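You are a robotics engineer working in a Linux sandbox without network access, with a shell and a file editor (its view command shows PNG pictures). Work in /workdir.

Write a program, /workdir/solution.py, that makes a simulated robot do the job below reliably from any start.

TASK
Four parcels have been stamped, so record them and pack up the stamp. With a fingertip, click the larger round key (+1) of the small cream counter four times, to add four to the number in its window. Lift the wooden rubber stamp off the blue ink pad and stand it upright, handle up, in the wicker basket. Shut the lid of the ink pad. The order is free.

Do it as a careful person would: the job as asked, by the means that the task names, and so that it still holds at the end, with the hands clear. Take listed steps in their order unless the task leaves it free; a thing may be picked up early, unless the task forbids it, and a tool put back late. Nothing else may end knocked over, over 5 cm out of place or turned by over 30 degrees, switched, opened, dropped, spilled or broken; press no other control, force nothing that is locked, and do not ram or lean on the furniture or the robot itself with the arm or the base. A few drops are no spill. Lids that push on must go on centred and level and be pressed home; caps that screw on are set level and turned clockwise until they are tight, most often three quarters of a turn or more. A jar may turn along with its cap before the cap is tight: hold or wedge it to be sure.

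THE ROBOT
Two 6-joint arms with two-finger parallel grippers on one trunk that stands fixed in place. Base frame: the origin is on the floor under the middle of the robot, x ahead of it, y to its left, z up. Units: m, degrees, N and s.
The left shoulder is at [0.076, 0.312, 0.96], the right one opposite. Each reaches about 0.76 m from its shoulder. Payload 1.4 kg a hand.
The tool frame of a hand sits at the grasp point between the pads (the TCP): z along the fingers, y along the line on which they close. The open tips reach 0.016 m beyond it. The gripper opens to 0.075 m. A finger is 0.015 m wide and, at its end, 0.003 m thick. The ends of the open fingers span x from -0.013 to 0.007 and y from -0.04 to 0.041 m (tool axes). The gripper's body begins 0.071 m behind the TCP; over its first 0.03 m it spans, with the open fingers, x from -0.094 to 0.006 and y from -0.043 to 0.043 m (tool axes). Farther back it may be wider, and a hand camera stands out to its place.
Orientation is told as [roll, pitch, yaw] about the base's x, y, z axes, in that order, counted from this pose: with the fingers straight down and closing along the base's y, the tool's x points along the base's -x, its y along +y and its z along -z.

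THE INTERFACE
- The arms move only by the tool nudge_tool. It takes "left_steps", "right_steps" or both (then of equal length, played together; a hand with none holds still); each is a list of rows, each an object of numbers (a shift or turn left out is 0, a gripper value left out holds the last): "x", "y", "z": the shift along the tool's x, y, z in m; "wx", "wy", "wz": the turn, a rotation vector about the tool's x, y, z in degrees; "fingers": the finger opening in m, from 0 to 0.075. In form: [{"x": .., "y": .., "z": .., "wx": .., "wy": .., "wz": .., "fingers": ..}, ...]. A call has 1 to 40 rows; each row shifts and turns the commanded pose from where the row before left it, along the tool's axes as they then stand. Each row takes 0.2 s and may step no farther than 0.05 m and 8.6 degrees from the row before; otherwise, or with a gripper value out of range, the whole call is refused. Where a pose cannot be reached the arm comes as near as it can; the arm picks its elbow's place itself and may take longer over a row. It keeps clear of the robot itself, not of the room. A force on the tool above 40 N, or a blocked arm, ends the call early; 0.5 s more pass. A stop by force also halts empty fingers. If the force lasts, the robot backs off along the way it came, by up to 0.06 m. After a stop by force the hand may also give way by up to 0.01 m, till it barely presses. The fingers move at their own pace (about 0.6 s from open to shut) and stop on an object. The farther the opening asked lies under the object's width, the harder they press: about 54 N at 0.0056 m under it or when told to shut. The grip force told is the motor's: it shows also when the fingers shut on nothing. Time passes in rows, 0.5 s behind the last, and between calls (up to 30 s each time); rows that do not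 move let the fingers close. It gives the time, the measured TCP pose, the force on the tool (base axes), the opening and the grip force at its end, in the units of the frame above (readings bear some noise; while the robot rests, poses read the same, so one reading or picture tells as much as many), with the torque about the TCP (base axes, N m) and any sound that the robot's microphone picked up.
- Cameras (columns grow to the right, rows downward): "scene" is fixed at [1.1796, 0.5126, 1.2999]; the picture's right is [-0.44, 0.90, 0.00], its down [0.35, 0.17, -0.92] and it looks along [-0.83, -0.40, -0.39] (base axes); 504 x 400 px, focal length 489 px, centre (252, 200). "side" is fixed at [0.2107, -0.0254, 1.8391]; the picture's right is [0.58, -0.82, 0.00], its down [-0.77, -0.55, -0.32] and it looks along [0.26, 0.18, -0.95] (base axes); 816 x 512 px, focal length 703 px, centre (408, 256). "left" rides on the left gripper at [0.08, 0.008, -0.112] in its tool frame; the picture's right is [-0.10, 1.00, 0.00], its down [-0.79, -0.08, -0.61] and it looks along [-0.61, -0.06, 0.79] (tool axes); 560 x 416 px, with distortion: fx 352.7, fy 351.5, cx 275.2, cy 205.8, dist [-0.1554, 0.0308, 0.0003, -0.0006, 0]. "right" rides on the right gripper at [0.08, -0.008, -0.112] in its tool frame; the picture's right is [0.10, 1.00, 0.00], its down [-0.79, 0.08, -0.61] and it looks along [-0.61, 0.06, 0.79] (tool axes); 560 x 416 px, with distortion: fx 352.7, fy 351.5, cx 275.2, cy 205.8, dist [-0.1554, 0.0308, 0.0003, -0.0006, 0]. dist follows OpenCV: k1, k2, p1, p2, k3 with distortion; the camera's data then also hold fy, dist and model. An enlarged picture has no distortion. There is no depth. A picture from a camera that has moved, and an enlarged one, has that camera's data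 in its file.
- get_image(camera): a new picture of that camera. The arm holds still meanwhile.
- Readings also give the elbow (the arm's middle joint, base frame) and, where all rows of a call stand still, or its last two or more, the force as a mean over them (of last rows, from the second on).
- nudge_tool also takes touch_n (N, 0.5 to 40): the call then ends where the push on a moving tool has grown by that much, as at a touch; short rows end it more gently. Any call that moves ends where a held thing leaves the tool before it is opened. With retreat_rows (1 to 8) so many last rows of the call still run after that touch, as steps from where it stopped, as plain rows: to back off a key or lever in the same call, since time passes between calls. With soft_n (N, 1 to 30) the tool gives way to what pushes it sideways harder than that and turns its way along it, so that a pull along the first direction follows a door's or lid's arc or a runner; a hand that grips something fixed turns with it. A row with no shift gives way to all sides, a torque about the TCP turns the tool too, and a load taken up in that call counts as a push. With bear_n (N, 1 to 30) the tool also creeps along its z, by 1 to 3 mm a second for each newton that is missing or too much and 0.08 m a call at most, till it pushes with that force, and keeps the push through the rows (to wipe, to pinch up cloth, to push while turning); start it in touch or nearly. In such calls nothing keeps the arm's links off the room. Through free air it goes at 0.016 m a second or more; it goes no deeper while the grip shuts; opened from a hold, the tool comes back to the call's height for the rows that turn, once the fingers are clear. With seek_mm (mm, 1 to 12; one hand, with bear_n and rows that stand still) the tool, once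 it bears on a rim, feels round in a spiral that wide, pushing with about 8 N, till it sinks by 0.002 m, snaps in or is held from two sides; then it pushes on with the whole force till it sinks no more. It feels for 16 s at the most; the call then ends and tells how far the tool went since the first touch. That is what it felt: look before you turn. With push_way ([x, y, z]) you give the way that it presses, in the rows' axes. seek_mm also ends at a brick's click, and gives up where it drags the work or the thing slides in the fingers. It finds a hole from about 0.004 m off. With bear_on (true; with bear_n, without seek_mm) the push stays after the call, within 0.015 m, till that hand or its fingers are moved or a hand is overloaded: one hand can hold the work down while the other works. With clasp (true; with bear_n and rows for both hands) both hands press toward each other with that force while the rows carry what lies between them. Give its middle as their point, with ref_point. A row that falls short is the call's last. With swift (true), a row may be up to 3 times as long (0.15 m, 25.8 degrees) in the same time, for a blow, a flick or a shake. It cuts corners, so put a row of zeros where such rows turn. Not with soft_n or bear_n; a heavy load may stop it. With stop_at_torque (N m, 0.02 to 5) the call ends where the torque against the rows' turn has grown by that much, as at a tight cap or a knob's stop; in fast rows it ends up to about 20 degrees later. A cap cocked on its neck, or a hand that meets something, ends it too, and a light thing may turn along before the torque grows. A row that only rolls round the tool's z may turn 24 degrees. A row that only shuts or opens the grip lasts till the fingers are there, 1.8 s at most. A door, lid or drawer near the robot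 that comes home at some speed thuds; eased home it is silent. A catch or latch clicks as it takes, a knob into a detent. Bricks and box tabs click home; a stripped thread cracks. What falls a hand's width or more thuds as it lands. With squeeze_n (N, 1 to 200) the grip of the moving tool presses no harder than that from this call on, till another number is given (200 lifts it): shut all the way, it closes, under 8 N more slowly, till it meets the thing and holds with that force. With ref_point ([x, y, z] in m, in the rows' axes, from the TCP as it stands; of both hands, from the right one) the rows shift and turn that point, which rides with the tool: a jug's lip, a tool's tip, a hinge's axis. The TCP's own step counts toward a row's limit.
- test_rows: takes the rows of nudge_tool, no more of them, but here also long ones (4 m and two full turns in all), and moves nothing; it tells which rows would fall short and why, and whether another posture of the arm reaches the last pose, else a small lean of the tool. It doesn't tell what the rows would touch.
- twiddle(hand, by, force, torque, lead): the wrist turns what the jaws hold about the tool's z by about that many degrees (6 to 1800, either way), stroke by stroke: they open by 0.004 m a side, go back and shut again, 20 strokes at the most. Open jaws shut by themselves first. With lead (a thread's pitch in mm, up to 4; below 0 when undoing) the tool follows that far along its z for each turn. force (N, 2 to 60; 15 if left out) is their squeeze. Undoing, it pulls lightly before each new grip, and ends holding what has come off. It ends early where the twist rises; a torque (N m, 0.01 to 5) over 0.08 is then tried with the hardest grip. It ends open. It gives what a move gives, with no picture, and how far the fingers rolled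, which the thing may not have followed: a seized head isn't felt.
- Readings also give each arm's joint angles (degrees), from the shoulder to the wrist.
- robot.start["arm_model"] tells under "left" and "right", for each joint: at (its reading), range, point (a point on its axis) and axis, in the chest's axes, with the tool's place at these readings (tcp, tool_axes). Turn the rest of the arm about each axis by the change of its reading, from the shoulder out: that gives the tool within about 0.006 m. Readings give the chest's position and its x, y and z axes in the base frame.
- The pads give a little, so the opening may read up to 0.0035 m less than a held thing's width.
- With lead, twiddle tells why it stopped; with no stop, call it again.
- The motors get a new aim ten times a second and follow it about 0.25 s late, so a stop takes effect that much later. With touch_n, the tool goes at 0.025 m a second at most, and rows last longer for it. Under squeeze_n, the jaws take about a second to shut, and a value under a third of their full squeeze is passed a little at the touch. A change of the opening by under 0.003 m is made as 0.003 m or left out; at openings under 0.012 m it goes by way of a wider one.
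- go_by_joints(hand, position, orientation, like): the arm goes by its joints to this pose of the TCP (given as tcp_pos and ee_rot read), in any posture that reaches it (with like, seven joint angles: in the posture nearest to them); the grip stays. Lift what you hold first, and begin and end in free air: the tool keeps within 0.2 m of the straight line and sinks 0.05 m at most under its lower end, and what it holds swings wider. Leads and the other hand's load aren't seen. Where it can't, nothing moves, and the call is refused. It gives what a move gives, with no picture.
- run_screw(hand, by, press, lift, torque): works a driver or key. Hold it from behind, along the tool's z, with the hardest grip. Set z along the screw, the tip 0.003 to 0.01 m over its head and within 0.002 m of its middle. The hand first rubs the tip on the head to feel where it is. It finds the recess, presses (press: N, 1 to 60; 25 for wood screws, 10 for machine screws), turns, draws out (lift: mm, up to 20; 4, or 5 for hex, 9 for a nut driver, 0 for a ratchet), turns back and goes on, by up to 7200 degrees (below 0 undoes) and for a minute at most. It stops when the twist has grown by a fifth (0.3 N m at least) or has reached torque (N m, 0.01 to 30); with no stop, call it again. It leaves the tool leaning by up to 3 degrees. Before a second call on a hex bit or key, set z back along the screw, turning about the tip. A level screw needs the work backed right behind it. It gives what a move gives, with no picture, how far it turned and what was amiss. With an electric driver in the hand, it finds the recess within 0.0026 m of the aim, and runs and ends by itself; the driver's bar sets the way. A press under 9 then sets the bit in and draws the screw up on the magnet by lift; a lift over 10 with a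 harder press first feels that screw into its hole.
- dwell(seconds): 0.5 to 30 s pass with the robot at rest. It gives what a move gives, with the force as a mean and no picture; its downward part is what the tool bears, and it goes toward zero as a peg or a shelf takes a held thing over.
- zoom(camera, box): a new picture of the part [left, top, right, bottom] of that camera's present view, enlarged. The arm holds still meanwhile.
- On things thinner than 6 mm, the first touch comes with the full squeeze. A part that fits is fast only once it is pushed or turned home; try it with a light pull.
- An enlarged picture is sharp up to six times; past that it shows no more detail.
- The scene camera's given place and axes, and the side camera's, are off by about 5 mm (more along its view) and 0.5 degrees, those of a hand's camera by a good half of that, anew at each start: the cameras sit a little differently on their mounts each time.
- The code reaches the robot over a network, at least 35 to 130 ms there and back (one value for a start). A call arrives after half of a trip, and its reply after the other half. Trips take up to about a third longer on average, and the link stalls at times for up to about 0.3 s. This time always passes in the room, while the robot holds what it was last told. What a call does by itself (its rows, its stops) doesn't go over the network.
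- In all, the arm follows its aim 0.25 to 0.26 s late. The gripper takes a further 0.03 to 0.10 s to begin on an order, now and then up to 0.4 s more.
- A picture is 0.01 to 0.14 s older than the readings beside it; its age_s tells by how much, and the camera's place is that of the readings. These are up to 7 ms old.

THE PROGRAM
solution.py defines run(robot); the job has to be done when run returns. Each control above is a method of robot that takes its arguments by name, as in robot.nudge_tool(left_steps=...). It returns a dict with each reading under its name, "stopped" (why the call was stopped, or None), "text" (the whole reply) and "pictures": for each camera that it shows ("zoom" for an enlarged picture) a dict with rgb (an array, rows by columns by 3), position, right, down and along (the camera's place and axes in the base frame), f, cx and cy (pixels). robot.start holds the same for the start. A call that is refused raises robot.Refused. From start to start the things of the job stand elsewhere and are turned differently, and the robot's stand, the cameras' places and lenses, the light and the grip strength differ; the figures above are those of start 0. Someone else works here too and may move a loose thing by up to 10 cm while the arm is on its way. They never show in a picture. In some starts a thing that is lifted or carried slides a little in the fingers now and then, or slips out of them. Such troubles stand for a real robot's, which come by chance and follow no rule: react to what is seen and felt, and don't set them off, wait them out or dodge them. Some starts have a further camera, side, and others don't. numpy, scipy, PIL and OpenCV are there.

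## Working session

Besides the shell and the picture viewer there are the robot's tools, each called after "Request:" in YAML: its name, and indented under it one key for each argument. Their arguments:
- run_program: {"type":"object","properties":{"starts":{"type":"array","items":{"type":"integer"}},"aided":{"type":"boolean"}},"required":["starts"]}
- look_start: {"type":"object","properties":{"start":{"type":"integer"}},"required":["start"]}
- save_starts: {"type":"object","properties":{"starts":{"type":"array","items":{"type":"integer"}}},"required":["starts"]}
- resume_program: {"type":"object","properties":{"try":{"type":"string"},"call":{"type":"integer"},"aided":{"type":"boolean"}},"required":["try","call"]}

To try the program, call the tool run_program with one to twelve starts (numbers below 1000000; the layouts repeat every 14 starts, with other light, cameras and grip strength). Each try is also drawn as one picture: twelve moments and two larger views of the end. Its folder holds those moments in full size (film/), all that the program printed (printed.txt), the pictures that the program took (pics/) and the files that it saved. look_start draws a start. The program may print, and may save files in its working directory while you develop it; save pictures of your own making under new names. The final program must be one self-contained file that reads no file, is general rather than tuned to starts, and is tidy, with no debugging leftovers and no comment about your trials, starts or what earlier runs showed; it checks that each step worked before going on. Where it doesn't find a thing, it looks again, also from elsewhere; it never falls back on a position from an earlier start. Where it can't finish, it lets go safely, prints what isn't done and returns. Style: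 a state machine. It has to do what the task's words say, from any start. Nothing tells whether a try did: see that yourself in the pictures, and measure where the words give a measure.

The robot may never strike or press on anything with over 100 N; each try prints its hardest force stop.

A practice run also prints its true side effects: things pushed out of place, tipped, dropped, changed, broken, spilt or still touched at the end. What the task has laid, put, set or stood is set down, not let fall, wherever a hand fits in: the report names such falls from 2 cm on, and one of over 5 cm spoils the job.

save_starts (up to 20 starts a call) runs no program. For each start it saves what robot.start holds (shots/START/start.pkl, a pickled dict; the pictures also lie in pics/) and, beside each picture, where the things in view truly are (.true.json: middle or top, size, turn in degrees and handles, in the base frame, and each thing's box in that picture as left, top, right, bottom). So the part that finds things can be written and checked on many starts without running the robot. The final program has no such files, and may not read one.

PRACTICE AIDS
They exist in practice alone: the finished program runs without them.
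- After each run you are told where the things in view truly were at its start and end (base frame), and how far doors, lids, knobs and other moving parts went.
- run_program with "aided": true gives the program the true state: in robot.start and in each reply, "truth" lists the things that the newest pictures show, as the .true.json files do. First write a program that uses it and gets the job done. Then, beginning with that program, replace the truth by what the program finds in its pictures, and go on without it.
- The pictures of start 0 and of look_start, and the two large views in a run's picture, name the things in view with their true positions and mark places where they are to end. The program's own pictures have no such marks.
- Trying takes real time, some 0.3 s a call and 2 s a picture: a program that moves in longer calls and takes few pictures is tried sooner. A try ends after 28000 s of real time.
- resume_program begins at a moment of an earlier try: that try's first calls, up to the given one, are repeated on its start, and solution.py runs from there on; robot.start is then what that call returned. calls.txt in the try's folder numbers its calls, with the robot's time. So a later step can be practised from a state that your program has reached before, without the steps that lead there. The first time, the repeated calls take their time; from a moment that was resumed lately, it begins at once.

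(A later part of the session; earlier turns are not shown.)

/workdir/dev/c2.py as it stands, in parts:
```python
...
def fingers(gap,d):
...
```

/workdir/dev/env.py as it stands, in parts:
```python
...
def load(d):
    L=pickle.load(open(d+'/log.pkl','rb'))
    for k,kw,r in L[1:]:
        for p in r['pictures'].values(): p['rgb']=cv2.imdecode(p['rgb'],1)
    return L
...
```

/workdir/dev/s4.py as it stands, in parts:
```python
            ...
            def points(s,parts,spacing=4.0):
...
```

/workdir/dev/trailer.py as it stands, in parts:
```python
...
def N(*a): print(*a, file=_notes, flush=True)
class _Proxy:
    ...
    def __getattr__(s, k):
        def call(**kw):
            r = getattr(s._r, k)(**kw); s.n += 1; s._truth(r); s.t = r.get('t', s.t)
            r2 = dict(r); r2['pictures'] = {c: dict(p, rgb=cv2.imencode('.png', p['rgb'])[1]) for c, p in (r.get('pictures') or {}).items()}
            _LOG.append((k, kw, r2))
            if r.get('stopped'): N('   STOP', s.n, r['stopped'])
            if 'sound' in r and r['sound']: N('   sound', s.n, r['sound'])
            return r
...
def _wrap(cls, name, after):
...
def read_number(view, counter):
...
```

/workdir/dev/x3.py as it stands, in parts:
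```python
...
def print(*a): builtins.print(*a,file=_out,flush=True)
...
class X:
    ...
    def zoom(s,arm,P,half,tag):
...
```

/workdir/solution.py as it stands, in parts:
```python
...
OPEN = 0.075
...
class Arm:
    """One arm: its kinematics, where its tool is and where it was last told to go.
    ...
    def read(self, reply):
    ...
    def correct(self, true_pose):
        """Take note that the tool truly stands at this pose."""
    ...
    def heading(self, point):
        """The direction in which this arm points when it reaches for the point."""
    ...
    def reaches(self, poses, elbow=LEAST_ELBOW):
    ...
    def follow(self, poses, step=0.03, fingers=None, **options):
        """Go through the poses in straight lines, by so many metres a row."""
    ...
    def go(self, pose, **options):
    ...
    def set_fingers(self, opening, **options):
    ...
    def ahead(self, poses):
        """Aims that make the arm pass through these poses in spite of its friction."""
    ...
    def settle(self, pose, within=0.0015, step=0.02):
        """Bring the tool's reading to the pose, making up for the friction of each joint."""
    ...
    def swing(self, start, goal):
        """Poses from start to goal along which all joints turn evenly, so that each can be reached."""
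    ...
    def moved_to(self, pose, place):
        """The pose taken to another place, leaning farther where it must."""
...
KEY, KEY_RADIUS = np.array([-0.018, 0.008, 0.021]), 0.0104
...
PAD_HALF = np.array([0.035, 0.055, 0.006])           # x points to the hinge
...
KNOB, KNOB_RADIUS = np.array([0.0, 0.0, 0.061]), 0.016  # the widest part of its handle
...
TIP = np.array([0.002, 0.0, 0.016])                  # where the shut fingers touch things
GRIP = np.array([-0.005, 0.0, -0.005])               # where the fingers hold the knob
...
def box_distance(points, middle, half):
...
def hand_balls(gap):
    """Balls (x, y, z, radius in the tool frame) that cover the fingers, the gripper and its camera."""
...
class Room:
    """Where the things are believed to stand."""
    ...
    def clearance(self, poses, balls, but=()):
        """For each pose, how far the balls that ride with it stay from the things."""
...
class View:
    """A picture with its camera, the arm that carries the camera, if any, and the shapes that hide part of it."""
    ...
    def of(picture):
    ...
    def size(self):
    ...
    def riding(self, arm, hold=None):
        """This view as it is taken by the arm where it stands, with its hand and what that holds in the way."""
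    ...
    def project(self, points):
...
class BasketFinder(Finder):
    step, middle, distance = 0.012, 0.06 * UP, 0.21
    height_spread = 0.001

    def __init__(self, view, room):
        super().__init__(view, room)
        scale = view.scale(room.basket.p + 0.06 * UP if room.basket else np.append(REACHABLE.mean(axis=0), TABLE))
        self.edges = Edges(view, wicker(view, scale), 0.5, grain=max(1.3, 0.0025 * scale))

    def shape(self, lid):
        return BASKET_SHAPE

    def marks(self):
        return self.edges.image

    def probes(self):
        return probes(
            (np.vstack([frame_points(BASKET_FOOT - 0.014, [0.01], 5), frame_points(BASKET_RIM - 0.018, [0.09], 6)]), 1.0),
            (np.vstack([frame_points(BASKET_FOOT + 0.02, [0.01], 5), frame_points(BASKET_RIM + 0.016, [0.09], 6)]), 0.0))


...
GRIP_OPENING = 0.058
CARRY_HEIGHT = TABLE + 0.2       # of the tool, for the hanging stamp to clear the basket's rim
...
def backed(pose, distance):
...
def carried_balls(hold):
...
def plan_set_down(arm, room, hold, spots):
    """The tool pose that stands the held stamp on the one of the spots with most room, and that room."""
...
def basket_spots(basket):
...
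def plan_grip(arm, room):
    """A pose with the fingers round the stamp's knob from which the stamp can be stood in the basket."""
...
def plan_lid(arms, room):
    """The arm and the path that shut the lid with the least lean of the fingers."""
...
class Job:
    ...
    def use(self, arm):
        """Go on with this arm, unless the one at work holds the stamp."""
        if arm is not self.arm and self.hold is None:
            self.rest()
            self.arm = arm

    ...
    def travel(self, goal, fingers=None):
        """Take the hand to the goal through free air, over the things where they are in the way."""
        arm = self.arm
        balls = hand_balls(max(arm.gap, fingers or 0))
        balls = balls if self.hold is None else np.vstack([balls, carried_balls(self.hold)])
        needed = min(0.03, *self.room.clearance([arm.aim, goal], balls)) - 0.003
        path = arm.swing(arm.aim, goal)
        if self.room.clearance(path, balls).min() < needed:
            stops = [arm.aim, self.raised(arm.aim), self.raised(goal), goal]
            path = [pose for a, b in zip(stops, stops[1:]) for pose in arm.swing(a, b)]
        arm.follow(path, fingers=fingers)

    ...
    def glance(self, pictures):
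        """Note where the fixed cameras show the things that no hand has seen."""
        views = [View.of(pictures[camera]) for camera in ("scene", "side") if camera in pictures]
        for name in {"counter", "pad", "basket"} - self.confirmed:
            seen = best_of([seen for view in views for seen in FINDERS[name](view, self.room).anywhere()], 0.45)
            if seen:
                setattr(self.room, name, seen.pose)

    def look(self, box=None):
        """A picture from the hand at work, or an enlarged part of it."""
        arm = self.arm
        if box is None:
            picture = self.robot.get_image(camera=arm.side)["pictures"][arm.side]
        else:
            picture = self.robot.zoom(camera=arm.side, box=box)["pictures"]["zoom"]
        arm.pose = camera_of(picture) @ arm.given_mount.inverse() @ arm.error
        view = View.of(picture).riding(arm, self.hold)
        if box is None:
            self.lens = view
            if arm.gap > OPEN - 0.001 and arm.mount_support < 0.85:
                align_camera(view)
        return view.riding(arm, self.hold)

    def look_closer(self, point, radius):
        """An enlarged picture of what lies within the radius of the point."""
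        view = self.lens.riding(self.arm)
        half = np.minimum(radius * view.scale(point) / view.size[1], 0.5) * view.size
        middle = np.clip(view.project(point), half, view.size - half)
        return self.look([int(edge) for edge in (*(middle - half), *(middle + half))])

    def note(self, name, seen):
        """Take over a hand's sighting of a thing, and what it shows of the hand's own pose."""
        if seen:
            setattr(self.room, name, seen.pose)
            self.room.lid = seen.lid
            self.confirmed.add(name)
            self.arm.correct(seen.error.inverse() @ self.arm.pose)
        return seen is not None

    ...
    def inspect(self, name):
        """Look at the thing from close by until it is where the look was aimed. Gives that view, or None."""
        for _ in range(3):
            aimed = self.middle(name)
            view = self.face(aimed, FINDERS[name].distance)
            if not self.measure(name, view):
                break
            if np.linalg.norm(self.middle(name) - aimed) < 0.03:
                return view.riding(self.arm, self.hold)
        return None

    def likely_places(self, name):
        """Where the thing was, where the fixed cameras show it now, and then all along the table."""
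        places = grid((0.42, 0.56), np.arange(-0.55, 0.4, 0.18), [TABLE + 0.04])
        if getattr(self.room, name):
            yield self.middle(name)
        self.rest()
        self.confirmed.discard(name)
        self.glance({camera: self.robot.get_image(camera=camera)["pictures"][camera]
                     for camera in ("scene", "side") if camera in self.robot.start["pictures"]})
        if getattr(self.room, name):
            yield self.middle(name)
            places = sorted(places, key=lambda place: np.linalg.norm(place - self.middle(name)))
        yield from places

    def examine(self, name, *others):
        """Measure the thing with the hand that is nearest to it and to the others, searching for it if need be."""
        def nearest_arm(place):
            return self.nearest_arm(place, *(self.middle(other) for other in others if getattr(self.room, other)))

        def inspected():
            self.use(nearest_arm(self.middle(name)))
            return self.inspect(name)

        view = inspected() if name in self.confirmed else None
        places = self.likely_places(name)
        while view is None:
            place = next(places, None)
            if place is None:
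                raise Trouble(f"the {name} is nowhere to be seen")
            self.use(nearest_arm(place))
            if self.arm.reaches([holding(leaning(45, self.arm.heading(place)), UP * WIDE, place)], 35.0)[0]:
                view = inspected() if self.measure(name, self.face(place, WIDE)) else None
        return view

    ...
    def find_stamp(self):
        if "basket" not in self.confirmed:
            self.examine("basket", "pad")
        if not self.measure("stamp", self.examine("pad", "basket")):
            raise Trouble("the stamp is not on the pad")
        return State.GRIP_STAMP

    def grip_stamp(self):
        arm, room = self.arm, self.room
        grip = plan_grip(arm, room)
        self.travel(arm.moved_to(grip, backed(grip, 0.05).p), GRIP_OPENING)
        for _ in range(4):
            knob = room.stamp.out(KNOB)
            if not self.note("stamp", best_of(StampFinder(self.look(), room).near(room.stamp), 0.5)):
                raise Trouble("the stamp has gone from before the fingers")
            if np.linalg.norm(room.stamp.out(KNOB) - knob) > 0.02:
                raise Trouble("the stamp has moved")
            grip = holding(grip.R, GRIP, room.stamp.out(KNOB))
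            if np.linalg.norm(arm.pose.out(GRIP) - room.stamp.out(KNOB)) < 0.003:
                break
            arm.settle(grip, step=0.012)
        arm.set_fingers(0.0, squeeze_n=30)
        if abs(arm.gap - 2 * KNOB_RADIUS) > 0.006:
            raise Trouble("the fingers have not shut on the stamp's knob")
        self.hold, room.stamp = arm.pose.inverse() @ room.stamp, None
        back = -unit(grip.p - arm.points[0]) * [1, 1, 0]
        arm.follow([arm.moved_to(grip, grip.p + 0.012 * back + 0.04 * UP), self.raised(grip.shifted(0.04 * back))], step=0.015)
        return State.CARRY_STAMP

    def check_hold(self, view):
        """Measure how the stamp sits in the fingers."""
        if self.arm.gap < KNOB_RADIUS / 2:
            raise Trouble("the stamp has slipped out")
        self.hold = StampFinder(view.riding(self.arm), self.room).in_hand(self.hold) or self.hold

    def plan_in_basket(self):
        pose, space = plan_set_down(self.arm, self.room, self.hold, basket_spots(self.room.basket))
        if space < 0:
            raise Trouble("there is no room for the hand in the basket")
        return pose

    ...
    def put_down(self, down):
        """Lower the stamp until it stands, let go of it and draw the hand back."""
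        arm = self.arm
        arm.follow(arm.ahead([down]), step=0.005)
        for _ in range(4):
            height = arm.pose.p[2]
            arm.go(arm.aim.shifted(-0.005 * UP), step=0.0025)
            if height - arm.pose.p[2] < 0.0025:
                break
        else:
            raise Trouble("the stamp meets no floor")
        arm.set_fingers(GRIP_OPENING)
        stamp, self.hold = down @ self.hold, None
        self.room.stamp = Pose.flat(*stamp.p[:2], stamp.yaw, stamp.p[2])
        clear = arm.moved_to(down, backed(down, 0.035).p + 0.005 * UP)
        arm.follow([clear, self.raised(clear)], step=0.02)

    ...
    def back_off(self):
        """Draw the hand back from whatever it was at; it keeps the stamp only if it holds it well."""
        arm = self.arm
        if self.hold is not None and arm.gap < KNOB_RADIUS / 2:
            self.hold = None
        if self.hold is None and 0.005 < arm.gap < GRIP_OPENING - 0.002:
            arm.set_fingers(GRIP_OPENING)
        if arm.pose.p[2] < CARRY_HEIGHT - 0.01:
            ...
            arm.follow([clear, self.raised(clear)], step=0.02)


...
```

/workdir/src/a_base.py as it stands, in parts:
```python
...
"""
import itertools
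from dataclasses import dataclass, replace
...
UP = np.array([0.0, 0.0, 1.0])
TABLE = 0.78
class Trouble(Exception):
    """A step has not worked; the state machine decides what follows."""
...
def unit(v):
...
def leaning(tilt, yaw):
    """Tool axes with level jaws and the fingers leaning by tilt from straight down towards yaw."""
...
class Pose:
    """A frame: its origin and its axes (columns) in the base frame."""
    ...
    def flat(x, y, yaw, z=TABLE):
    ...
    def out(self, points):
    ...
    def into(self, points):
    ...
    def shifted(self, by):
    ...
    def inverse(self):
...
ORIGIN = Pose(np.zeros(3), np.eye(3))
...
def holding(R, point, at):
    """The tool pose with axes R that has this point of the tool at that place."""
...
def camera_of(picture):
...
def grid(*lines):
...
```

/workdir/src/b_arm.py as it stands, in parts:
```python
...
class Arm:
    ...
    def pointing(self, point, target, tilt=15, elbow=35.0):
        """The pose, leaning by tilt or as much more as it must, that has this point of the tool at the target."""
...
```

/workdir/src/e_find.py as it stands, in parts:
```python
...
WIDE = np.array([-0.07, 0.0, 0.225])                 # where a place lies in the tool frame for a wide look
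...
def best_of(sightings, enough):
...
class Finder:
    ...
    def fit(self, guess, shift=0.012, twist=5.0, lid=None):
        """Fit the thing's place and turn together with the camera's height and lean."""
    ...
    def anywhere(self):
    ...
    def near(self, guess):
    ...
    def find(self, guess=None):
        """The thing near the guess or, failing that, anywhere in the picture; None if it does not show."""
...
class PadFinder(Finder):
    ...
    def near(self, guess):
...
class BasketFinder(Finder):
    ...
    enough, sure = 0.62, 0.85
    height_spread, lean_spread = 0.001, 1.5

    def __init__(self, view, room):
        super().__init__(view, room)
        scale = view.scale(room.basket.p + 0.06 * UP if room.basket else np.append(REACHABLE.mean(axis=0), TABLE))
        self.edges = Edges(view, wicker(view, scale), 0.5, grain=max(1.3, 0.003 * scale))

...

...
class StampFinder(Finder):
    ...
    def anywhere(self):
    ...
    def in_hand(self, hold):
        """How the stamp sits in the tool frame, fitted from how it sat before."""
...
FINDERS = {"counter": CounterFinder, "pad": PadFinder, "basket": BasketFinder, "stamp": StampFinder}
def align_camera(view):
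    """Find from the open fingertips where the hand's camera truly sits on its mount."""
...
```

```bash
cd /workdir && python3 - <<'E'
def sub(f,a,b):
    s=open(f).read(); assert s.count(a)==1,(f,a,s.count(a)); open(f,'w').write(s.replace(a,b))
f='src/e_find.py'
sub(f,'''    height_spread, lean_spread = 0.001, 1.5
''','''    height_spread = 0.001
''')
sub(f,'''        scale = view.scale(room.basket.p''','''        if view.arm and view.arm.error is not ORIGIN:    # its outline shows the hand's lean less well than the others' did
            self.lean_spread = 1.5
        scale = view.scale(room.basket.p''')
E
cat > src/h_job.py <<'E'
# ---------------------------------------------------------------- the job

CLICKS = 4
LID_SHUT = 5.0                   # a lid that is fitted at less than this angle is shut
KEY_STEP = 0.0015                # quicker steps set the finger swinging, and the key counts twice
OVER_KEY = 0.085                 # from this high the camera sees the window past the fingers


class State(Enum):
    SURVEY = auto()
    FIND_BASKET = auto()
    FIND_STAMP = auto()
    GRIP_STAMP = auto()
    CARRY_STAMP = auto()
    SET_STAMP = auto()
    CHECK_STAMP = auto()
    RETURN_STAMP = auto()
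    CHECK_LID = auto()
    SHUT_LID = auto()
    FIND_COUNTER = auto()
    READ_COUNTER = auto()
    CLICK_KEY = auto()
    PARK = auto()
    DONE = auto()


class Job:
    """What is known of the room and the hands, and one method for each state, which gives the next state."""

    def __init__(self, robot):
        self.robot = robot
        self.arms = [Arm(robot, side) for side in ("left", "right")]
        self.arm = self.arms[0]
        self.lens = None                 # the last whole view of the hand at work
        self.room = Room()
        self.confirmed = set()           # the things that a hand's camera has seen
        self.hold = None                 # the stamp in the tool frame while it is held
        self.taken_at = None             # the tool's pose when it gripped the stamp
        self.first_number = None         # in the counter's window
        self.added = 0
        self.stamp_packed = self.lid_shut = False

    # ---- moving

    def nearest_arm(self, *places):
        return min(self.arms, key=lambda arm: max(np.linalg.norm((place - arm.points[0])[:2]) for place in places))

    def use(self, arm):
        """Go on with this arm, unless the one at work holds the stamp."""
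        if arm is not self.arm and self.hold is None:
            self.rest()
            self.arm = arm

    def rest(self):
        side = np.sign(self.arm.points[0, 1])
        self.travel(Pose(np.array([0.28, side * 0.38, TABLE + 0.25]), leaning(15, side * 15)))

    def travel(self, goal, fingers=None):
        """Take the hand to the goal through free air, over the things where they are in the way."""
        arm = self.arm
        balls = hand_balls(max(arm.gap, fingers or 0))
        balls = balls if self.hold is None else np.vstack([balls, carried_balls(self.hold)])
        needed = min(0.03, *self.room.clearance([arm.aim, goal], balls)) - 0.003
        path = arm.swing(arm.aim, goal)
        if self.room.clearance(path, balls).min() < needed:
            stops = [arm.aim, self.raised(arm.aim), self.raised(goal), goal]
            path = [pose for a, b in zip(stops, stops[1:]) for pose in arm.swing(a, b)]
        arm.follow(path, fingers=fingers)

    def raised(self, pose):
        return pose if pose.p[2] >= CARRY_HEIGHT else self.arm.moved_to(pose, np.append(pose.p[:2], CARRY_HEIGHT))

    # ---- looking

    def glance(self, pictures):
        """Note where the fixed cameras show the things that no hand has seen."""
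        views = [View.of(pictures[camera]) for camera in ("scene", "side") if camera in pictures]
        for name in ("counter", "pad", "basket"):
            if name not in self.confirmed:
                seen = best_of([seen for view in views for seen in FINDERS[name](view, self.room).anywhere()], 0.45)
                if seen:
                    setattr(self.room, name, seen.pose)

    def look(self, box=None):
        """A picture from the hand at work, or an enlarged part of it."""
        arm = self.arm
        if box is None:
            picture = self.robot.get_image(camera=arm.side)["pictures"][arm.side]
        else:
            picture = self.robot.zoom(camera=arm.side, box=box)["pictures"]["zoom"]
        arm.pose = camera_of(picture) @ arm.given_mount.inverse() @ arm.error
        view = View.of(picture).riding(arm, self.hold)
        if box is None:
            self.lens = view
            if arm.gap > OPEN - 0.001 and arm.mount_support < 0.85:
                align_camera(view)
        return view.riding(arm, self.hold)

    def look_closer(self, point, radius):
        """An enlarged picture of what lies within the radius of the point."""
        view = self.lens.riding(self.arm)
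        half = np.minimum(radius * view.scale(point) / view.size[1], 0.5) * view.size
        middle = np.clip(view.project(point), half, view.size - half)
        return self.look([int(edge) for edge in (*(middle - half), *(middle + half))])

    def note(self, name, seen):
        """Take over a hand's sighting of a thing, and what it shows of the hand's own pose."""
        if seen:
            setattr(self.room, name, seen.pose)
            self.room.lid = seen.lid
            self.confirmed.add(name)
            if name != "basket":
                self.arm.correct(seen.error.inverse() @ self.arm.pose)
        return seen is not None

    def finder(self, name, view):
        return FINDERS[name](view.riding(self.arm, self.hold), self.room)

    def measure(self, name, view):
        """Find the thing in the view, near its last place or else anywhere."""
        return self.note(name, self.finder(name, view).find(getattr(self.room, name)))

    def remeasure(self, name, view, enough):
        """Fit the thing once more; it has to be where it was."""
        before = getattr(self.room, name)
        if not self.note(name, best_of(self.finder(name, view).near(before), enough)):
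            raise Trouble(f"the {name} is not where it was")
        if np.linalg.norm(getattr(self.room, name).p - before.p) > 0.025:
            raise Trouble(f"the {name} has moved")

    def middle(self, name):
        return getattr(self.room, name).out(FINDERS[name].middle)

    def face(self, place, viewpoint):
        """A view with the place at this point of the tool frame, or farther up the picture to see past a held stamp."""
        unaligned = self.hold is None and self.arm.mount_support < 0.7
        self.travel(self.arm.pointing(viewpoint if self.hold is None else viewpoint * UP, place), OPEN if unaligned else None)
        return self.look()

    def inspect(self, name):
        """Look at the thing from close by until it is where the look was aimed. Gives that view, or None."""
        for _ in range(3):
            aimed = self.middle(name)
            view = self.face(aimed, FINDERS[name].viewpoint)
            if not self.measure(name, view):
                break
            if np.linalg.norm(self.middle(name) - aimed) < 0.03:
                return view
        return None

    def likely_places(self, name):
        """Where the thing was, where the fixed cameras show it now, and then all along the table."""
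        places = grid((0.42, 0.56), np.arange(-0.55, 0.4, 0.18), [TABLE + 0.04])
        if getattr(self.room, name):
            yield self.middle(name)
        self.rest()
        self.confirmed.discard(name)
        self.glance({camera: self.robot.get_image(camera=camera)["pictures"][camera]
                     for camera in ("scene", "side") if camera in self.robot.start["pictures"]})
        if getattr(self.room, name):
            yield self.middle(name)
            places = sorted(places, key=lambda place: np.linalg.norm(place - self.middle(name)))
        yield from places

    def examine(self, name, *others):
        """Measure the thing with the hand that is nearest to it and to the others, searching for it if need be."""
        def nearest_arm(place):
            return self.nearest_arm(place, *(self.middle(other) for other in others if getattr(self.room, other)))

        def inspected():
            self.use(nearest_arm(self.middle(name)))
            return self.inspect(name)

        view = inspected() if name in self.confirmed else None
        places = self.likely_places(name)
        while view is None:
            place = next(places, None)
            if place is None:
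                raise Trouble(f"the {name} is nowhere to be seen")
            self.use(nearest_arm(place))
            if self.arm.reaches([holding(leaning(45, self.arm.heading(place)), WIDE * UP, place)], 35.0)[0]:
                view = inspected() if self.measure(name, self.face(place, WIDE)) else None
        return view

    # ---- the stamp

    def survey(self):
        self.glance(self.robot.start["pictures"])
        for self.arm in self.arms:
            self.rest()
        return State.FIND_BASKET

    def find_basket(self):
        self.examine("pad", "basket")
        self.examine("basket", "pad")
        return State.FIND_STAMP

    def find_stamp(self):
        if not self.measure("stamp", self.examine("pad", "basket")):
            raise Trouble("the stamp is not on the pad")
        return State.GRIP_STAMP

    def grip_stamp(self):
        arm, room = self.arm, self.room
        grip = plan_grip(arm, room)
        self.travel(arm.moved_to(grip, backed(grip, 0.05).p), GRIP_OPENING)
        for _ in range(4):
            self.remeasure("stamp", self.look(), 0.5)
            grip = holding(grip.R, GRIP, room.stamp.out(KNOB))
            if np.linalg.norm(arm.pose.out(GRIP) - room.stamp.out(KNOB)) < 0.003:
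                break
            arm.settle(grip, step=0.012)
        arm.set_fingers(0.0, squeeze_n=30)
        if abs(arm.gap - 2 * KNOB_RADIUS) > 0.006:
            raise Trouble("the fingers have not shut on the stamp's knob")
        self.taken_at, self.hold, room.stamp = arm.pose, arm.pose.inverse() @ room.stamp, None
        back = -unit(grip.p - arm.points[0]) * [1, 1, 0]
        arm.follow([arm.moved_to(grip, grip.p + 0.012 * back + 0.04 * UP), self.raised(grip.shifted(0.04 * back))], step=0.015)
        return State.CARRY_STAMP

    def check_hold(self, view):
        """Measure how the stamp sits in the fingers."""
        if self.arm.gap < KNOB_RADIUS / 2:
            raise Trouble("the stamp has slipped out")
        self.hold = StampFinder(view.riding(self.arm), self.room).in_hand(self.hold) or self.hold

    def plan_in_basket(self):
        pose, space = plan_set_down(self.arm, self.room, self.hold, basket_spots(self.room.basket))
        if space < 0:
            raise Trouble("there is no room for the hand in the basket")
        return pose

    def carry_stamp(self):
        self.check_hold(self.examine("basket"))
        self.travel(self.raised(self.plan_in_basket()))
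        view = self.look()
        self.check_hold(view)
        self.remeasure("basket", view, 0.55)
        return State.SET_STAMP

    def set_stamp(self):
        arm = self.arm
        down = self.plan_in_basket()
        arm.follow([self.raised(down), arm.moved_to(down, down.p + 0.07 * UP)], step=0.02)
        arm.settle(down.shifted(0.02 * UP), within=0.003)
        self.check_hold(self.look())
        self.put_down(self.plan_in_basket())
        return State.CHECK_STAMP

    def put_down(self, down):
        """Lower the stamp until it stands, let go of it and draw the hand back."""
        arm = self.arm
        arm.follow(arm.ahead([down]), step=0.005)
        for _ in range(4):
            height = arm.pose.p[2]
            arm.go(arm.aim.shifted(-0.005 * UP), step=0.0025)
            if height - arm.pose.p[2] < 0.0025:
                break
        else:
            raise Trouble("the stamp meets no floor")
        arm.set_fingers(GRIP_OPENING)
        stamp, self.hold = down @ self.hold, None
        self.room.stamp = Pose.flat(*stamp.p[:2], stamp.yaw, stamp.p[2])
        clear = arm.moved_to(down, backed(down, 0.035).p + 0.005 * UP)
        arm.follow([clear, self.raised(clear)], step=0.02)

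    def check_stamp(self):
        self.remeasure("stamp", self.face(self.middle("stamp"), 0.12 * UP), 0.5)
        self.stamp_packed = True
        return State.CHECK_LID

    def return_stamp(self):
        """Stand the stamp where it was taken from, as it cannot be packed."""
        if self.hold is not None:
            self.travel(self.taken_at.shifted(0.04 * UP))
            self.put_down(self.taken_at)
        return State.CHECK_LID

    # ---- the lid

    def check_lid(self):
        room = self.room
        self.examine("pad")
        self.lid_shut = room.lid < LID_SHUT
        blocked = room.stamp is not None and box_distance(room.pad.into(room.stamp.p), 0, PAD_HALF) < 0.02
        return State.FIND_COUNTER if self.lid_shut or blocked else State.SHUT_LID

    def shut_lid(self):
        room = self.room
        arm, path = plan_lid(sorted(self.arms, key=lambda arm: arm is not self.arm), room)
        if arm is not self.arm:
            self.use(arm)
            if not self.inspect("pad"):
                raise Trouble("the pad has moved")
            arm, path = plan_lid([arm], room)
        arm.set_fingers(0.0, squeeze_n=20)
        self.travel(path[0])
        seen = best_of([PadFinder(self.look(), room).fit(room.pad)], 0.5)
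        if not seen or np.linalg.norm(seen.pose.p - room.pad.p) > 0.015:
            raise Trouble("the pad has moved")
        arm.settle(path[1], within=0.003, step=0.012)
        aims = arm.ahead(path[2:])
        arm.follow(aims + [aims[-1].shifted(-0.008 * UP)], step=0.007)
        room.lid = 0.0
        arm.go(arm.moved_to(path[-1], path[-1].p + 0.05 * UP))
        return State.CHECK_LID

    # ---- the counter

    def over_key(self, height):
        """The pose with the fingertip so high over the key."""
        key = self.room.counter.out(KEY)
        return holding(self.arm.pointing(TIP, key + OVER_KEY * UP, 13, 25.0).R, TIP, key + height * UP)

    def look_at_counter(self):
        view = self.look_closer(self.middle("counter"), 0.055)
        self.remeasure("counter", view, 0.7)
        return view.riding(self.arm)

    def find_counter(self):
        self.examine("counter")
        self.arm.set_fingers(0.0, squeeze_n=20)
        self.travel(self.over_key(OVER_KEY))
        return State.READ_COUNTER

    def read_counter(self):
        """The window tells how much has been added; while it cannot be read, the clicks that were heard do."""
        for _ in range(3):
            number = read_number(self.look_at_counter(), self.room.counter)
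            if number is not None:
                if self.first_number is None:
                    self.first_number = number - self.added
                self.added = (number - self.first_number) % 1000
                break
            self.arm.go(self.arm.moved_to(self.arm.aim, self.arm.aim.p + 0.015 * UP))
        return State.CLICK_KEY if self.added < CLICKS else State.PARK

    def click_key(self):
        """Ease the key down until it clicks and a little farther, then leave it in one quick lift."""
        arm = self.arm
        for _ in range(4):
            arm.settle(self.over_key(0.018), within=0.002, step=0.015)
            self.look_at_counter()
            if np.linalg.norm((arm.pose.out(TIP) - self.room.counter.out(KEY))[:2]) < 0.003:
                break
        else:
            raise Trouble("the fingertip does not come to rest over the key")
        arm.follow(arm.ahead([self.over_key(0.004)]), step=KEY_STEP)
        for _ in range(10):
            if "click" in arm.heard:
                break
            arm.go(arm.aim.shifted(-KEY_STEP * UP))
        self.added += "click" in arm.heard
        deeper = [arm.aim.shifted(-steps * KEY_STEP * UP) for steps in (1, 2, 2)]
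        arm.follow(deeper + [deeper[-1].shifted(0.048 * UP), self.over_key(OVER_KEY)], step=0.049)
        return State.READ_COUNTER

    def park(self):
        self.rest()
        return State.DONE

    # ---- getting out of trouble

    def back_off(self):
        """Draw the hand back from whatever it was at; it keeps the stamp only if it holds it well."""
        arm = self.arm
        if self.hold is not None and arm.gap < KNOB_RADIUS / 2:
            self.hold = None
        if self.hold is None and 0.005 < arm.gap < GRIP_OPENING - 0.002:
            arm.set_fingers(GRIP_OPENING)
        if arm.pose.p[2] < CARRY_HEIGHT - 0.01:
            clear = arm.aim if self.hold is not None else arm.moved_to(arm.aim, backed(arm.aim, 0.03).p)
            arm.follow([clear, self.raised(clear)], step=0.02)

    def report(self):
        missing = [text for text, done in (
            ("the stamp does not stand in the basket", self.stamp_packed),
            ("the lid of the ink pad is not shut", self.lid_shut),
            (f"{self.added} instead of {CLICKS} have been added to the counter", self.added == CLICKS)) if not done]
        print("Not done: " + "; ".join(missing) + "." if missing else "Done.")


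# For each state: how often it may be entered, where to go on after a trouble in it, and where once its turns are used up.
RULES = {
    State.SURVEY: (2, State.SURVEY, State.FIND_BASKET),
    State.FIND_BASKET: (2, State.FIND_BASKET, State.FIND_COUNTER),
    State.FIND_STAMP: (6, State.FIND_STAMP, State.CHECK_LID),
    State.GRIP_STAMP: (6, State.FIND_STAMP, State.CHECK_LID),
    State.CARRY_STAMP: (8, State.CARRY_STAMP, State.RETURN_STAMP),
    State.SET_STAMP: (5, State.CARRY_STAMP, State.RETURN_STAMP),
    State.CHECK_STAMP: (6, State.FIND_STAMP, State.CHECK_LID),
    State.RETURN_STAMP: (3, State.RETURN_STAMP, State.DONE),
    State.CHECK_LID: (7, State.CHECK_LID, State.FIND_COUNTER),
    State.SHUT_LID: (5, State.CHECK_LID, State.FIND_COUNTER),
    State.FIND_COUNTER: (6, State.FIND_COUNTER, State.PARK),
    State.READ_COUNTER: (20, State.FIND_COUNTER, State.PARK),
    State.CLICK_KEY: (12, State.FIND_COUNTER, State.PARK),
    State.PARK: (3, State.PARK, State.DONE),
}


def run(robot):
    job, state = Job(robot), State.SURVEY
    entered = dict.fromkeys(State, 0)
    mishaps = (Trouble, robot.Refused, np.linalg.LinAlgError)
    while state is not State.DONE:
        turns, after_trouble, given_up = RULES[state]
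        entered[state] += 1
        if entered[state] > turns:
            state = given_up
            continue
        try:
            state = getattr(job, state.name.lower())()
        except mishaps as mishap:
            print(f"{state.name}: {mishap}")
            with contextlib.suppress(*mishaps):
                job.back_off()
            state = State.FIND_STAMP if after_trouble is State.CARRY_STAMP and job.hold is None else after_trouble
    job.report()
E
sed -i 's/^import itertools$/import contextlib\nimport itertools/' src/a_base.py
python3 - <<'E'
s=open('/workdir/dev/trailer.py').read()
s=s.replace("if 'sound' in r and r['sound']: N('   sound', s.n, r['sound'])","if r.get('heard'): N('   heard', s.n, r['heard'])")
s+='''_wrap(Job, 'plan_in_basket', lambda s, r: N('   spot', s.room.basket.into((r @ s.hold).p) * 1000, 'yaw %.0f' % (r @ s.hold).yaw, 'space %.0f' % (1000 * s.room.clearance([r], hand_balls(GRIP_OPENING), ['stamp'])[0])))
'''
open('/workdir/dev/trailer.py','w').write(s)
E
cat src/*.py dev/trailer.py > solution.py; python3 -c "
exec(open('/workdir/dev/env.py').read())"
```

```text
(no output)
```

Request:
run_program:
  starts: [200,201,202,203,204,205,206,207]

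```text
start 200: the program ran to its end; ended at 142 s after 94 calls; force stops 0; side effects: none; picture: runs/020_start200/film.png
truly, at the start (base frame, m): row key of the counter middle [0.492, 0.258, 0.8], slid to -0.0 (shut 0.0, open 0.002); rubber stamp middle [0.48, 0.029, 0.831], turned -90.0 degrees; work basket top [0.556, -0.191, 0.788], turned 2.0 degrees; lid of the ink pad middle [0.531, 0.029, 0.822], turned to 105.1 degrees (shut 0.0, open 180.0); ink pad middle [0.48, 0.029, 0.786], turned -90.0 degrees; work basket middle [0.556, -0.191, 0.83], turned 2.0 degrees; zero key of the counter middle [0.486, 0.234, 0.8], slid to -0.0 (shut 0.0, open 0.002); row counter middle [0.51, 0.25, 0.79], turned -90.0 degrees
truly, at the end (base frame, m): row key of the counter middle [0.491, 0.258, 0.8], slid to -0.0 (shut 0.0, open 0.002); rubber stamp middle [0.555, -0.185, 0.827], turned -83.0 degrees; work basket top [0.556, -0.191, 0.788], turned 2.0 degrees; lid of the ink pad middle [0.475, 0.033, 0.795], turned to -0.0 degrees (shut 0.0, open 180.0); zero key of the counter middle [0.485, 0.234, 0.8], slid to -0.0 (shut 0.0, open 0.002); row counter middle [0.509, 0.25, 0.79], turned -90.0 degrees; work basket middle [0.556, -0.191, 0.83], turned 2.0 degrees
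truly, parts that move: row key of the counter slides from 0 (shut) to 2 (open) mm: -0 at the start, -0 to 1.1 on the way, -0 at the end; lid of the ink pad turns from 0 (shut) to 180 (open) degrees: 105.1 at the start, -0 to 105.1 on the way, -0 at the end; zero key of the counter slides from 0 (shut) to 2 (open) mm: -0 at the start, -0 to -0 on the way, -0 at the end; kitchen scale tare button slides from 0 (shut) to 2 (open) mm: -0 at the start, -0 to -0 on the way, -0 at the end
Done.

start 201: the program ran to its end; ended at 149 s after 100 calls; force stops 0; side effects: none; picture: runs/020_start201/film.png
truly, at the start (base frame, m): row key of the counter middle [0.492, 0.208, 0.8], slid to -0.0 (shut 0.0, open 0.002); rubber stamp middle [0.449, 0.03, 0.831], turned -90.0 degrees; work basket top [0.431, -0.175, 0.788], turned 90.0 degrees; lid of the ink pad middle [0.5, 0.03, 0.822], turned to 105.1 degrees (shut 0.0, open 180.0); work basket middle [0.431, -0.175, 0.83], turned 90.0 degrees; ink pad middle [0.449, 0.03, 0.786], turned -90.0 degrees; zero key of the counter middle [0.486, 0.184, 0.8], slid to -0.0 (shut 0.0, open 0.002); row counter middle [0.51, 0.2, 0.79], turned -90.0 degrees
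truly, at the end (base frame, m): row key of the counter middle [0.491, 0.208, 0.8], slid to -0.0 (shut 0.0, open 0.002); rubber stamp middle [0.435, -0.176, 0.827], turned -111.0 degrees; work basket top [0.431, -0.175, 0.788], turned 90.0 degrees; lid of the ink pad middle [0.448, 0.03, 0.795], turned to -0.0 degrees (shut 0.0, open 180.0); work basket middle [0.431, -0.175, 0.83], turned 90.0 degrees; zero key of the counter middle [0.485, 0.184, 0.8], slid to -0.0 (shut 0.0, open 0.002); row counter middle [0.509, 0.2, 0.79], turned -90.0 degrees
truly, parts that move: row key of the counter slides from 0 (shut) to 2 (open) mm: -0 at the start, -0 to 1 on the way, -0 at the end; lid of the ink pad turns from 0 (shut) to 180 (open) degrees: 105.1 at the start, -0 to 105.1 on the way, -0 at the end; zero key of the counter slides from 0 (shut) to 2 (open) mm: -0 at the start, -0 to -0 on the way, -0 at the end
Done.

start 202: the program ran to its end; ended at 128 s after 90 calls; force stops 0; side effects: none; picture: runs/020_start202/film.png
truly, at the start (base frame, m): row key of the counter middle [0.492, 0.208, 0.8], slid to -0.0 (shut 0.0, open 0.002); rubber stamp middle [0.48, -0.082, 0.831], turned -90.0 degrees; work basket top [0.537, -0.363, 0.788], turned 150.0 degrees; lid of the ink pad middle [0.531, -0.082, 0.822], turned to 105.1 degrees (shut 0.0, open 180.0); ink pad middle [0.48, -0.082, 0.786], turned -90.0 degrees; work basket middle [0.537, -0.363, 0.83], turned 150.0 degrees; zero key of the counter middle [0.486, 0.184, 0.8], slid to -0.0 (shut 0.0, open 0.002); row counter middle [0.51, 0.2, 0.79], turned -90.0 degrees
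truly, at the end (base frame, m): row key of the counter middle [0.492, 0.208, 0.8], slid to -0.0 (shut 0.0, open 0.002); rubber stamp middle [0.539, -0.367, 0.827], turned -110.0 degrees; work basket top [0.537, -0.363, 0.788], turned 150.0 degrees; lid of the ink pad middle [0.479, -0.083, 0.795], turned to -0.0 degrees (shut 0.0, open 180.0); work basket middle [0.537, -0.363, 0.83], turned 150.0 degrees; zero key of the counter middle [0.486, 0.184, 0.8], slid to -0.0 (shut 0.0, open 0.002); row counter middle [0.51, 0.2, 0.79], turned -90.0 degrees; ink pad middle [0.479, -0.083, 0.786], turned -91.0 degrees
truly, parts that move: row key of the counter slides from 0 (shut) to 2 (open) mm: -0 at the start, -0 to 1.1 on the way, -0 at the end; lid of the ink pad turns from 0 (shut) to 180 (open) degrees: 105.1 at the start, -0 to 105.1 on the way, -0 at the end; zero key of the counter slides from 0 (shut) to 2 (open) mm: -0 at the start, -0 to -0 on the way, -0 at the end; kitchen scale tare button slides from 0 (shut) to 2 (open) mm: -0 at the start, -0 to -0 on the way, -0 at the end
Done.

start 203: the program ran to its end; ended at 137 s after 87 calls; force stops 0; side effects: none; picture: runs/020_start203/film.png
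truly, at the start (base frame, m): row key of the counter middle [0.442, 0.258, 0.8], slid to -0.0 (shut 0.0, open 0.002); rubber stamp middle [0.43, -0.016, 0.831], turned -90.0 degrees; work basket top [0.427, -0.334, 0.788], turned 94.0 degrees; lid of the ink pad middle [0.481, -0.016, 0.822], turned to 105.1 degrees (shut 0.0, open 180.0); ink pad middle [0.43, -0.016, 0.786], turned -90.0 degrees; zero key of the counter middle [0.436, 0.234, 0.8], slid to -0.0 (shut 0.0, open 0.002); work basket middle [0.427, -0.334, 0.83], turned 94.0 degrees; row counter middle [0.46, 0.25, 0.79], turned -90.0 degrees
truly, at the end (base frame, m): row key of the counter middle [0.441, 0.258, 0.8], slid to -0.0 (shut 0.0, open 0.002); rubber stamp middle [0.414, -0.332, 0.827], turned -133.0 degrees; work basket top [0.427, -0.334, 0.788], turned 94.0 degrees; lid of the ink pad middle [0.429, -0.016, 0.795], turned to -0.0 degrees (shut 0.0, open 180.0); work basket middle [0.427, -0.334, 0.83], turned 94.0 degrees; zero key of the counter middle [0.435, 0.234, 0.8], slid to -0.0 (shut 0.0, open 0.002); row counter middle [0.459, 0.25, 0.79], turned -90.0 degrees; lever of the button press middle [0.643, 0.632, 1.087], turned to -0.0 degrees (shut 0.0, open 62.0)
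truly, parts that move: row key of the counter slides from 0 (shut) to 2 (open) mm: -0 at the start, -0 to 0.9 on the way, -0 at the end; lid of the ink pad turns from 0 (shut) to 180 (open) degrees: 105.1 at the start, -0 to 105.1 on the way, -0 at the end; zero key of the counter slides from 0 (shut) to 2 (open) mm: -0 at the start, -0 to -0 on the way, -0 at the end; lever of the button press turns from 0 (shut) to 62 (open) degrees: -0 at the start, -0 to -0 on the way, -0 at the end; kitchen scale tare button slides from 0 (shut) to 2 (open) mm: -0 at the start, -0 to -0 on the way, -0 at the end
Done.

start 204: the program ran to its end; ended at 140 s after 98 calls; force stops 0; side effects: none; picture: runs/020_start204/film.png
truly, at the start (base frame, m): row key of the counter middle [0.492, 0.208, 0.8], slid to -0.0 (shut 0.0, open 0.002); rubber stamp middle [0.48, -0.125, 0.831], turned -90.0 degrees; work basket top [0.513, -0.512, 0.788], turned 110.0 degrees; lid of the ink pad middle [0.531, -0.125, 0.822], turned to 105.1 degrees (shut 0.0, open 180.0); zero key of the counter middle [0.486, 0.184, 0.8], slid to -0.0 (shut 0.0, open 0.002); ink pad middle [0.48, -0.125, 0.786], turned -90.0 degrees; row counter middle [0.51, 0.2, 0.79], turned -90.0 degrees; work basket middle [0.513, -0.512, 0.83], turned 110.0 degrees
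truly, at the end (base frame, m): row key of the counter middle [0.491, 0.208, 0.8], slid to -0.0 (shut 0.0, open 0.002); rubber stamp middle [0.518, -0.51, 0.827], turned -109.0 degrees; work basket top [0.513, -0.512, 0.788], turned 110.0 degrees; lid of the ink pad middle [0.479, -0.125, 0.795], turned to -0.0 degrees (shut 0.0, open 180.0); work basket middle [0.513, -0.512, 0.83], turned 110.0 degrees; zero key of the counter middle [0.485, 0.184, 0.8], slid to -0.0 (shut 0.0, open 0.002); row counter middle [0.509, 0.2, 0.79], turned -90.0 degrees; ink pad middle [0.479, -0.125, 0.786], turned -90.0 degrees
truly, parts that move: row key of the counter slides from 0 (shut) to 2 (open) mm: -0 at the start, -0 to 1.2 on the way, -0 at the end; lid of the ink pad turns from 0 (shut) to 180 (open) degrees: 105.1 at the start, -0 to 105.1 on the way, -0 at the end; zero key of the counter slides from 0 (shut) to 2 (open) mm: -0 at the start, -0 to -0 on the way, -0 at the end; kitchen scale tare button slides from 0 (shut) to 2 (open) mm: -0 at the start, -0 to -0 on the way, -0 at the end
Done.

start 205: the program ran to its end; ended at 139 s after 93 calls; force stops 0; side effects: none; picture: runs/020_start205/film.png
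truly, at the start (base frame, m): row key of the counter middle [0.492, 0.158, 0.8], slid to -0.0 (shut 0.0, open 0.002); rubber stamp middle [0.508, -0.02, 0.831], turned -90.0 degrees; work basket top [0.514, -0.266, 0.788], turned -61.0 degrees; lid of the ink pad middle [0.559, -0.02, 0.822], turned to 105.1 degrees (shut 0.0, open 180.0); ink pad middle [0.508, -0.02, 0.786], turned -90.0 degrees; work basket middle [0.514, -0.266, 0.83], turned -61.0 degrees; zero key of the counter middle [0.486, 0.134, 0.8], slid to -0.0 (shut 0.0, open 0.002); row counter middle [0.51, 0.15, 0.79], turned -90.0 degrees; lever of the button press middle [0.693, 0.532, 1.087], turned to -0.0 degrees (shut 0.0, open 62.0)
truly, at the end (base frame, m): row key of the counter middle [0.492, 0.158, 0.8], slid to -0.0 (shut 0.0, open 0.002); rubber stamp middle [0.511, -0.271, 0.827], turned -89.0 degrees; work basket top [0.514, -0.266, 0.788], turned -61.0 degrees; lid of the ink pad middle [0.505, -0.022, 0.795], turned to -0.0 degrees (shut 0.0, open 180.0); work basket middle [0.514, -0.266, 0.83], turned -61.0 degrees; zero key of the counter middle [0.486, 0.134, 0.8], slid to -0.0 (shut 0.0, open 0.002); row counter middle [0.51, 0.15, 0.79], turned -90.0 degrees; lever of the button press middle [0.693, 0.532, 1.087], turned to -0.0 degrees (shut 0.0, open 62.0)
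truly, parts that move: row key of the counter slides from 0 (shut) to 2 (open) mm: -0 at the start, -0 to 1.2 on the way, -0 at the end; lid of the ink pad turns from 0 (shut) to 180 (open) degrees: 105.1 at the start, -0 to 105.1 on the way, -0 at the end; zero key of the counter slides from 0 (shut) to 2 (open) mm: -0 at the start, -0 to -0 on the way, -0 at the end; lever of the button press turns from 0 (shut) to 62 (open) degrees: -0 at the start, -0 to -0 on the way, -0 at the end; kitchen scale tare button slides from 0 (shut) to 2 (open) mm: -0 at the start, -0 to -0 on the way, -0 at the end
Done.

start 206: the program ran to its end; ended at 154 s after 104 calls; force stops 0; side effects: none; picture: runs/020_start206/film.png
truly, at the start (base frame, m): row key of the counter middle [0.492, 0.208, 0.8], slid to -0.0 (shut 0.0, open 0.002); rubber stamp middle [0.48, 0.068, 0.831], turned -90.0 degrees; work basket top [0.508, -0.299, 0.788], turned 42.0 degrees; lid of the ink pad middle [0.531, 0.068, 0.822], turned to 105.1 degrees (shut 0.0, open 180.0); ink pad middle [0.48, 0.068, 0.786], turned -90.0 degrees; work basket middle [0.508, -0.299, 0.83], turned 42.0 degrees; zero key of the counter middle [0.486, 0.184, 0.8], slid to -0.0 (shut 0.0, open 0.002); row counter middle [0.51, 0.2, 0.79], turned -90.0 degrees
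truly, at the end (base frame, m): row key of the counter middle [0.491, 0.208, 0.8], slid to -0.0 (shut 0.0, open 0.002); rubber stamp middle [0.511, -0.3, 0.827], turned -152.0 degrees; work basket top [0.508, -0.299, 0.788], turned 42.0 degrees; lid of the ink pad middle [0.479, 0.068, 0.795], turned to -0.0 degrees (shut 0.0, open 180.0); work basket middle [0.508, -0.299, 0.83], turned 42.0 degrees; zero key of the counter middle [0.485, 0.184, 0.8], slid to -0.0 (shut 0.0, open 0.002); row counter middle [0.509, 0.2, 0.79], turned -90.0 degrees; ink pad middle [0.479, 0.068, 0.786], turned -89.0 degrees
truly, parts that move: row key of the counter slides from 0 (shut) to 2 (open) mm: -0 at the start, -0 to 1.2 on the way, -0 at the end; lid of the ink pad turns from 0 (shut) to 180 (open) degrees: 105.1 at the start, -0 to 105.2 on the way, -0 at the end; zero key of the counter slides from 0 (shut) to 2 (open) mm: -0 at the start, -0 to -0 on the way, -0 at the end; kitchen scale tare button slides from 0 (shut) to 2 (open) mm: -0 at the start, -0 to -0 on the way, -0 at the end
SHUT_LID: the pad has moved
SHUT_LID: the pad has moved
Done.

start 207: the program ran to its end; ended at 558 s after 342 calls; force stops 0; side effects: ink pad tipped; ink pad was pushed out of place; ink pad was dropped, not set down; picture: runs/020_start207/film.png
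truly, at the start (base frame, m): row key of the counter middle [0.542, 0.158, 0.8], slid to -0.0 (shut 0.0, open 0.002); rubber stamp middle [0.53, 0.053, 0.831], turned -90.0 degrees; work basket top [0.628, -0.212, 0.788], turned -80.0 degrees; lid of the ink pad middle [0.581, 0.053, 0.822], turned to 105.1 degrees (shut 0.0, open 180.0); ink pad middle [0.53, 0.053, 0.786], turned -90.0 degrees; zero key of the counter middle [0.536, 0.134, 0.8], slid to -0.0 (shut 0.0, open 0.002); work basket middle [0.628, -0.212, 0.83], turned -80.0 degrees; row counter middle [0.56, 0.15, 0.79], turned -90.0 degrees
truly, at the end (base frame, m): row key of the counter middle [0.543, 0.158, 0.8], slid to -0.0 (shut 0.0, open 0.002); rubber stamp middle [0.626, -0.214, 0.827], turned -103.0 degrees; work basket top [0.628, -0.212, 0.788], turned -80.0 degrees; lid of the ink pad middle [0.284, 0.057, 0.024], turned to 111.9 degrees (shut 0.0, open 180.0); zero key of the counter middle [0.537, 0.134, 0.8], slid to -0.0 (shut 0.0, open 0.002); row counter middle [0.561, 0.15, 0.79], turned -90.0 degrees; work basket middle [0.628, -0.212, 0.83], turned -80.0 degrees
truly, parts that move: row key of the counter slides from 0 (shut) to 2 (open) mm: -0 at the start, -0 to 1.2 on the way, -0 at the end; lid of the ink pad turns from 0 (shut) to 180 (open) degrees: 105.1 at the start, 104.8 to 154 on the way, 111.9 at the end; zero key of the counter slides from 0 (shut) to 2 (open) mm: -0 at the start, -0 to -0 on the way, -0 at the end; ram of the button press slides from 0 (shut) to 48 (open) mm: 0 at the start, 0 to 0 on the way, 0 at the end; kitchen scale tare button slides from 0 (shut) to 2 (open) mm: -0 at the start, -0 to -0 on the way, -0 at the end
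CHECK_LID: the pad is nowhere to be seen
CHECK_LID: the pad is nowhere to be seen
CHECK_LID: the pad is nowhere to be seen
CHECK_LID: the pad is nowhere to be seen
CHECK_LID: the pad is nowhere to be seen
CHECK_LID: the pad is nowhere to be seen
Not done: the lid of the ink pad is not shut.
```

```bash
cd /workdir
sed -n '/CHECK_LID/,$p' runs/020_start207/notes.txt | head -14 | cut -c1-170; echo; sed -n '/CHECK_LID/,/FIND_COUNTER/p' runs/020_start206/notes.txt | cut -c1-170; grep -h "in_hand failed" -c runs/020_*/notes.txt | tr '\n' ' '; grep -h "sup" runs/020_*/notes.txt | grep basket | awk '{print $5}' | tr '\n' ' '
```

```text
CHECK_LID call 38 t 57.4 cpu 8.4
  41 l pad sup 0.99 [535.1  55.2 780. ] yaw -2 lid 104.5 err [-0.4 -0.  -1.7] [-0.7 -2.8  0.2] 
SHUT_LID call 41 t 65.7 cpu 8.6
   heard 48 thud
CHECK_LID call 48 t 83.0 cpu 10.6
  50 pad NOT SEEN [0.0, 0.0, 0.0, 0.0, 0.4, 0.05]
  52 pad NOT SEEN [0.0, 0.0, 0.0, 0.0, 0.0, 0.0]
  glance ('counter', [559.0, 147.0], 0) ('pad', [283.0, -27.0], 89) ('basket', [634.0, -209.0], 105)
  58 pad NOT SEEN [0.0, 0.0, 0.0, 0.0, 0.0, 0.0]
  60 pad NOT SEEN [0.0, 0.0, 0.0, 0.0, 0.0, 0.0]
  62 pad NOT SEEN [0.0, 0.0, 0.0, 0.0, 0.0, 0.0]
  65 pad NOT SEEN [0.0, 0.0, 0.0, 0.16, 0.12, 0.13]
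  68 pad NOT SEEN [0.0, 0.0, 0.0, 0.0, 0.0, 0.27]
  70 pad NOT SEEN [0.0, 0.0, 0.0, 0.0, 0.0, 0.0]

CHECK_LID call 31 t 53.9 cpu 7.0
  34 l pad sup 0.99 [475.1  58.4 780. ] yaw 0 lid 105.2 err [1.3 0.1 3.5] [-0.6  5.5  0.1] 
SHUT_LID call 34 t 61.4 cpu 7.4
  TROUBLE the pad has moved [0.65]
CHECK_LID call 38 t 71.3 cpu 8.0
  40 l pad sup 0.98 [471.8  58.1 780. ] yaw 0 lid 105.0 err [1.9 0.1 5.1] [-0.1  6.3 -0. ] 
SHUT_LID call 40 t 73.8 cpu 8.2
  TROUBLE the pad has moved [0.49]
CHECK_LID call 44 t 79.6 cpu 8.7
  46 l pad sup 0.99 [471.6  58.  780. ] yaw 0 lid 104.9 err [2.1 0.1 5.6] [-0.1  6.4 -0. ] 
SHUT_LID call 46 t 82.0 cpu 9.0
   heard 53 thud
CHECK_LID call 54 t 96.2 cpu 9.5
  56 l pad sup 0.70 [473.2  56.8 780. ] yaw -179 lid -1.0 err [2.1 0.1 5.6] [-0.1  5.9 -0. ] 
FIND_COUNTER call 56 t 97.7 cpu 11.3
0 0 0 0 0 0 0 1 0.82 0.83 0.95 0.96 0.71 0.68 0.85 0.93 0.96 0.98 0.95 0.85 0.83 0.80 0.98 0.95 0.89 0.88 0.86 0.61 0.89 0.83 0.96 0.98 0.95 0.97 0.86 0.92 0.89 0.90 0.92 0.94 
```

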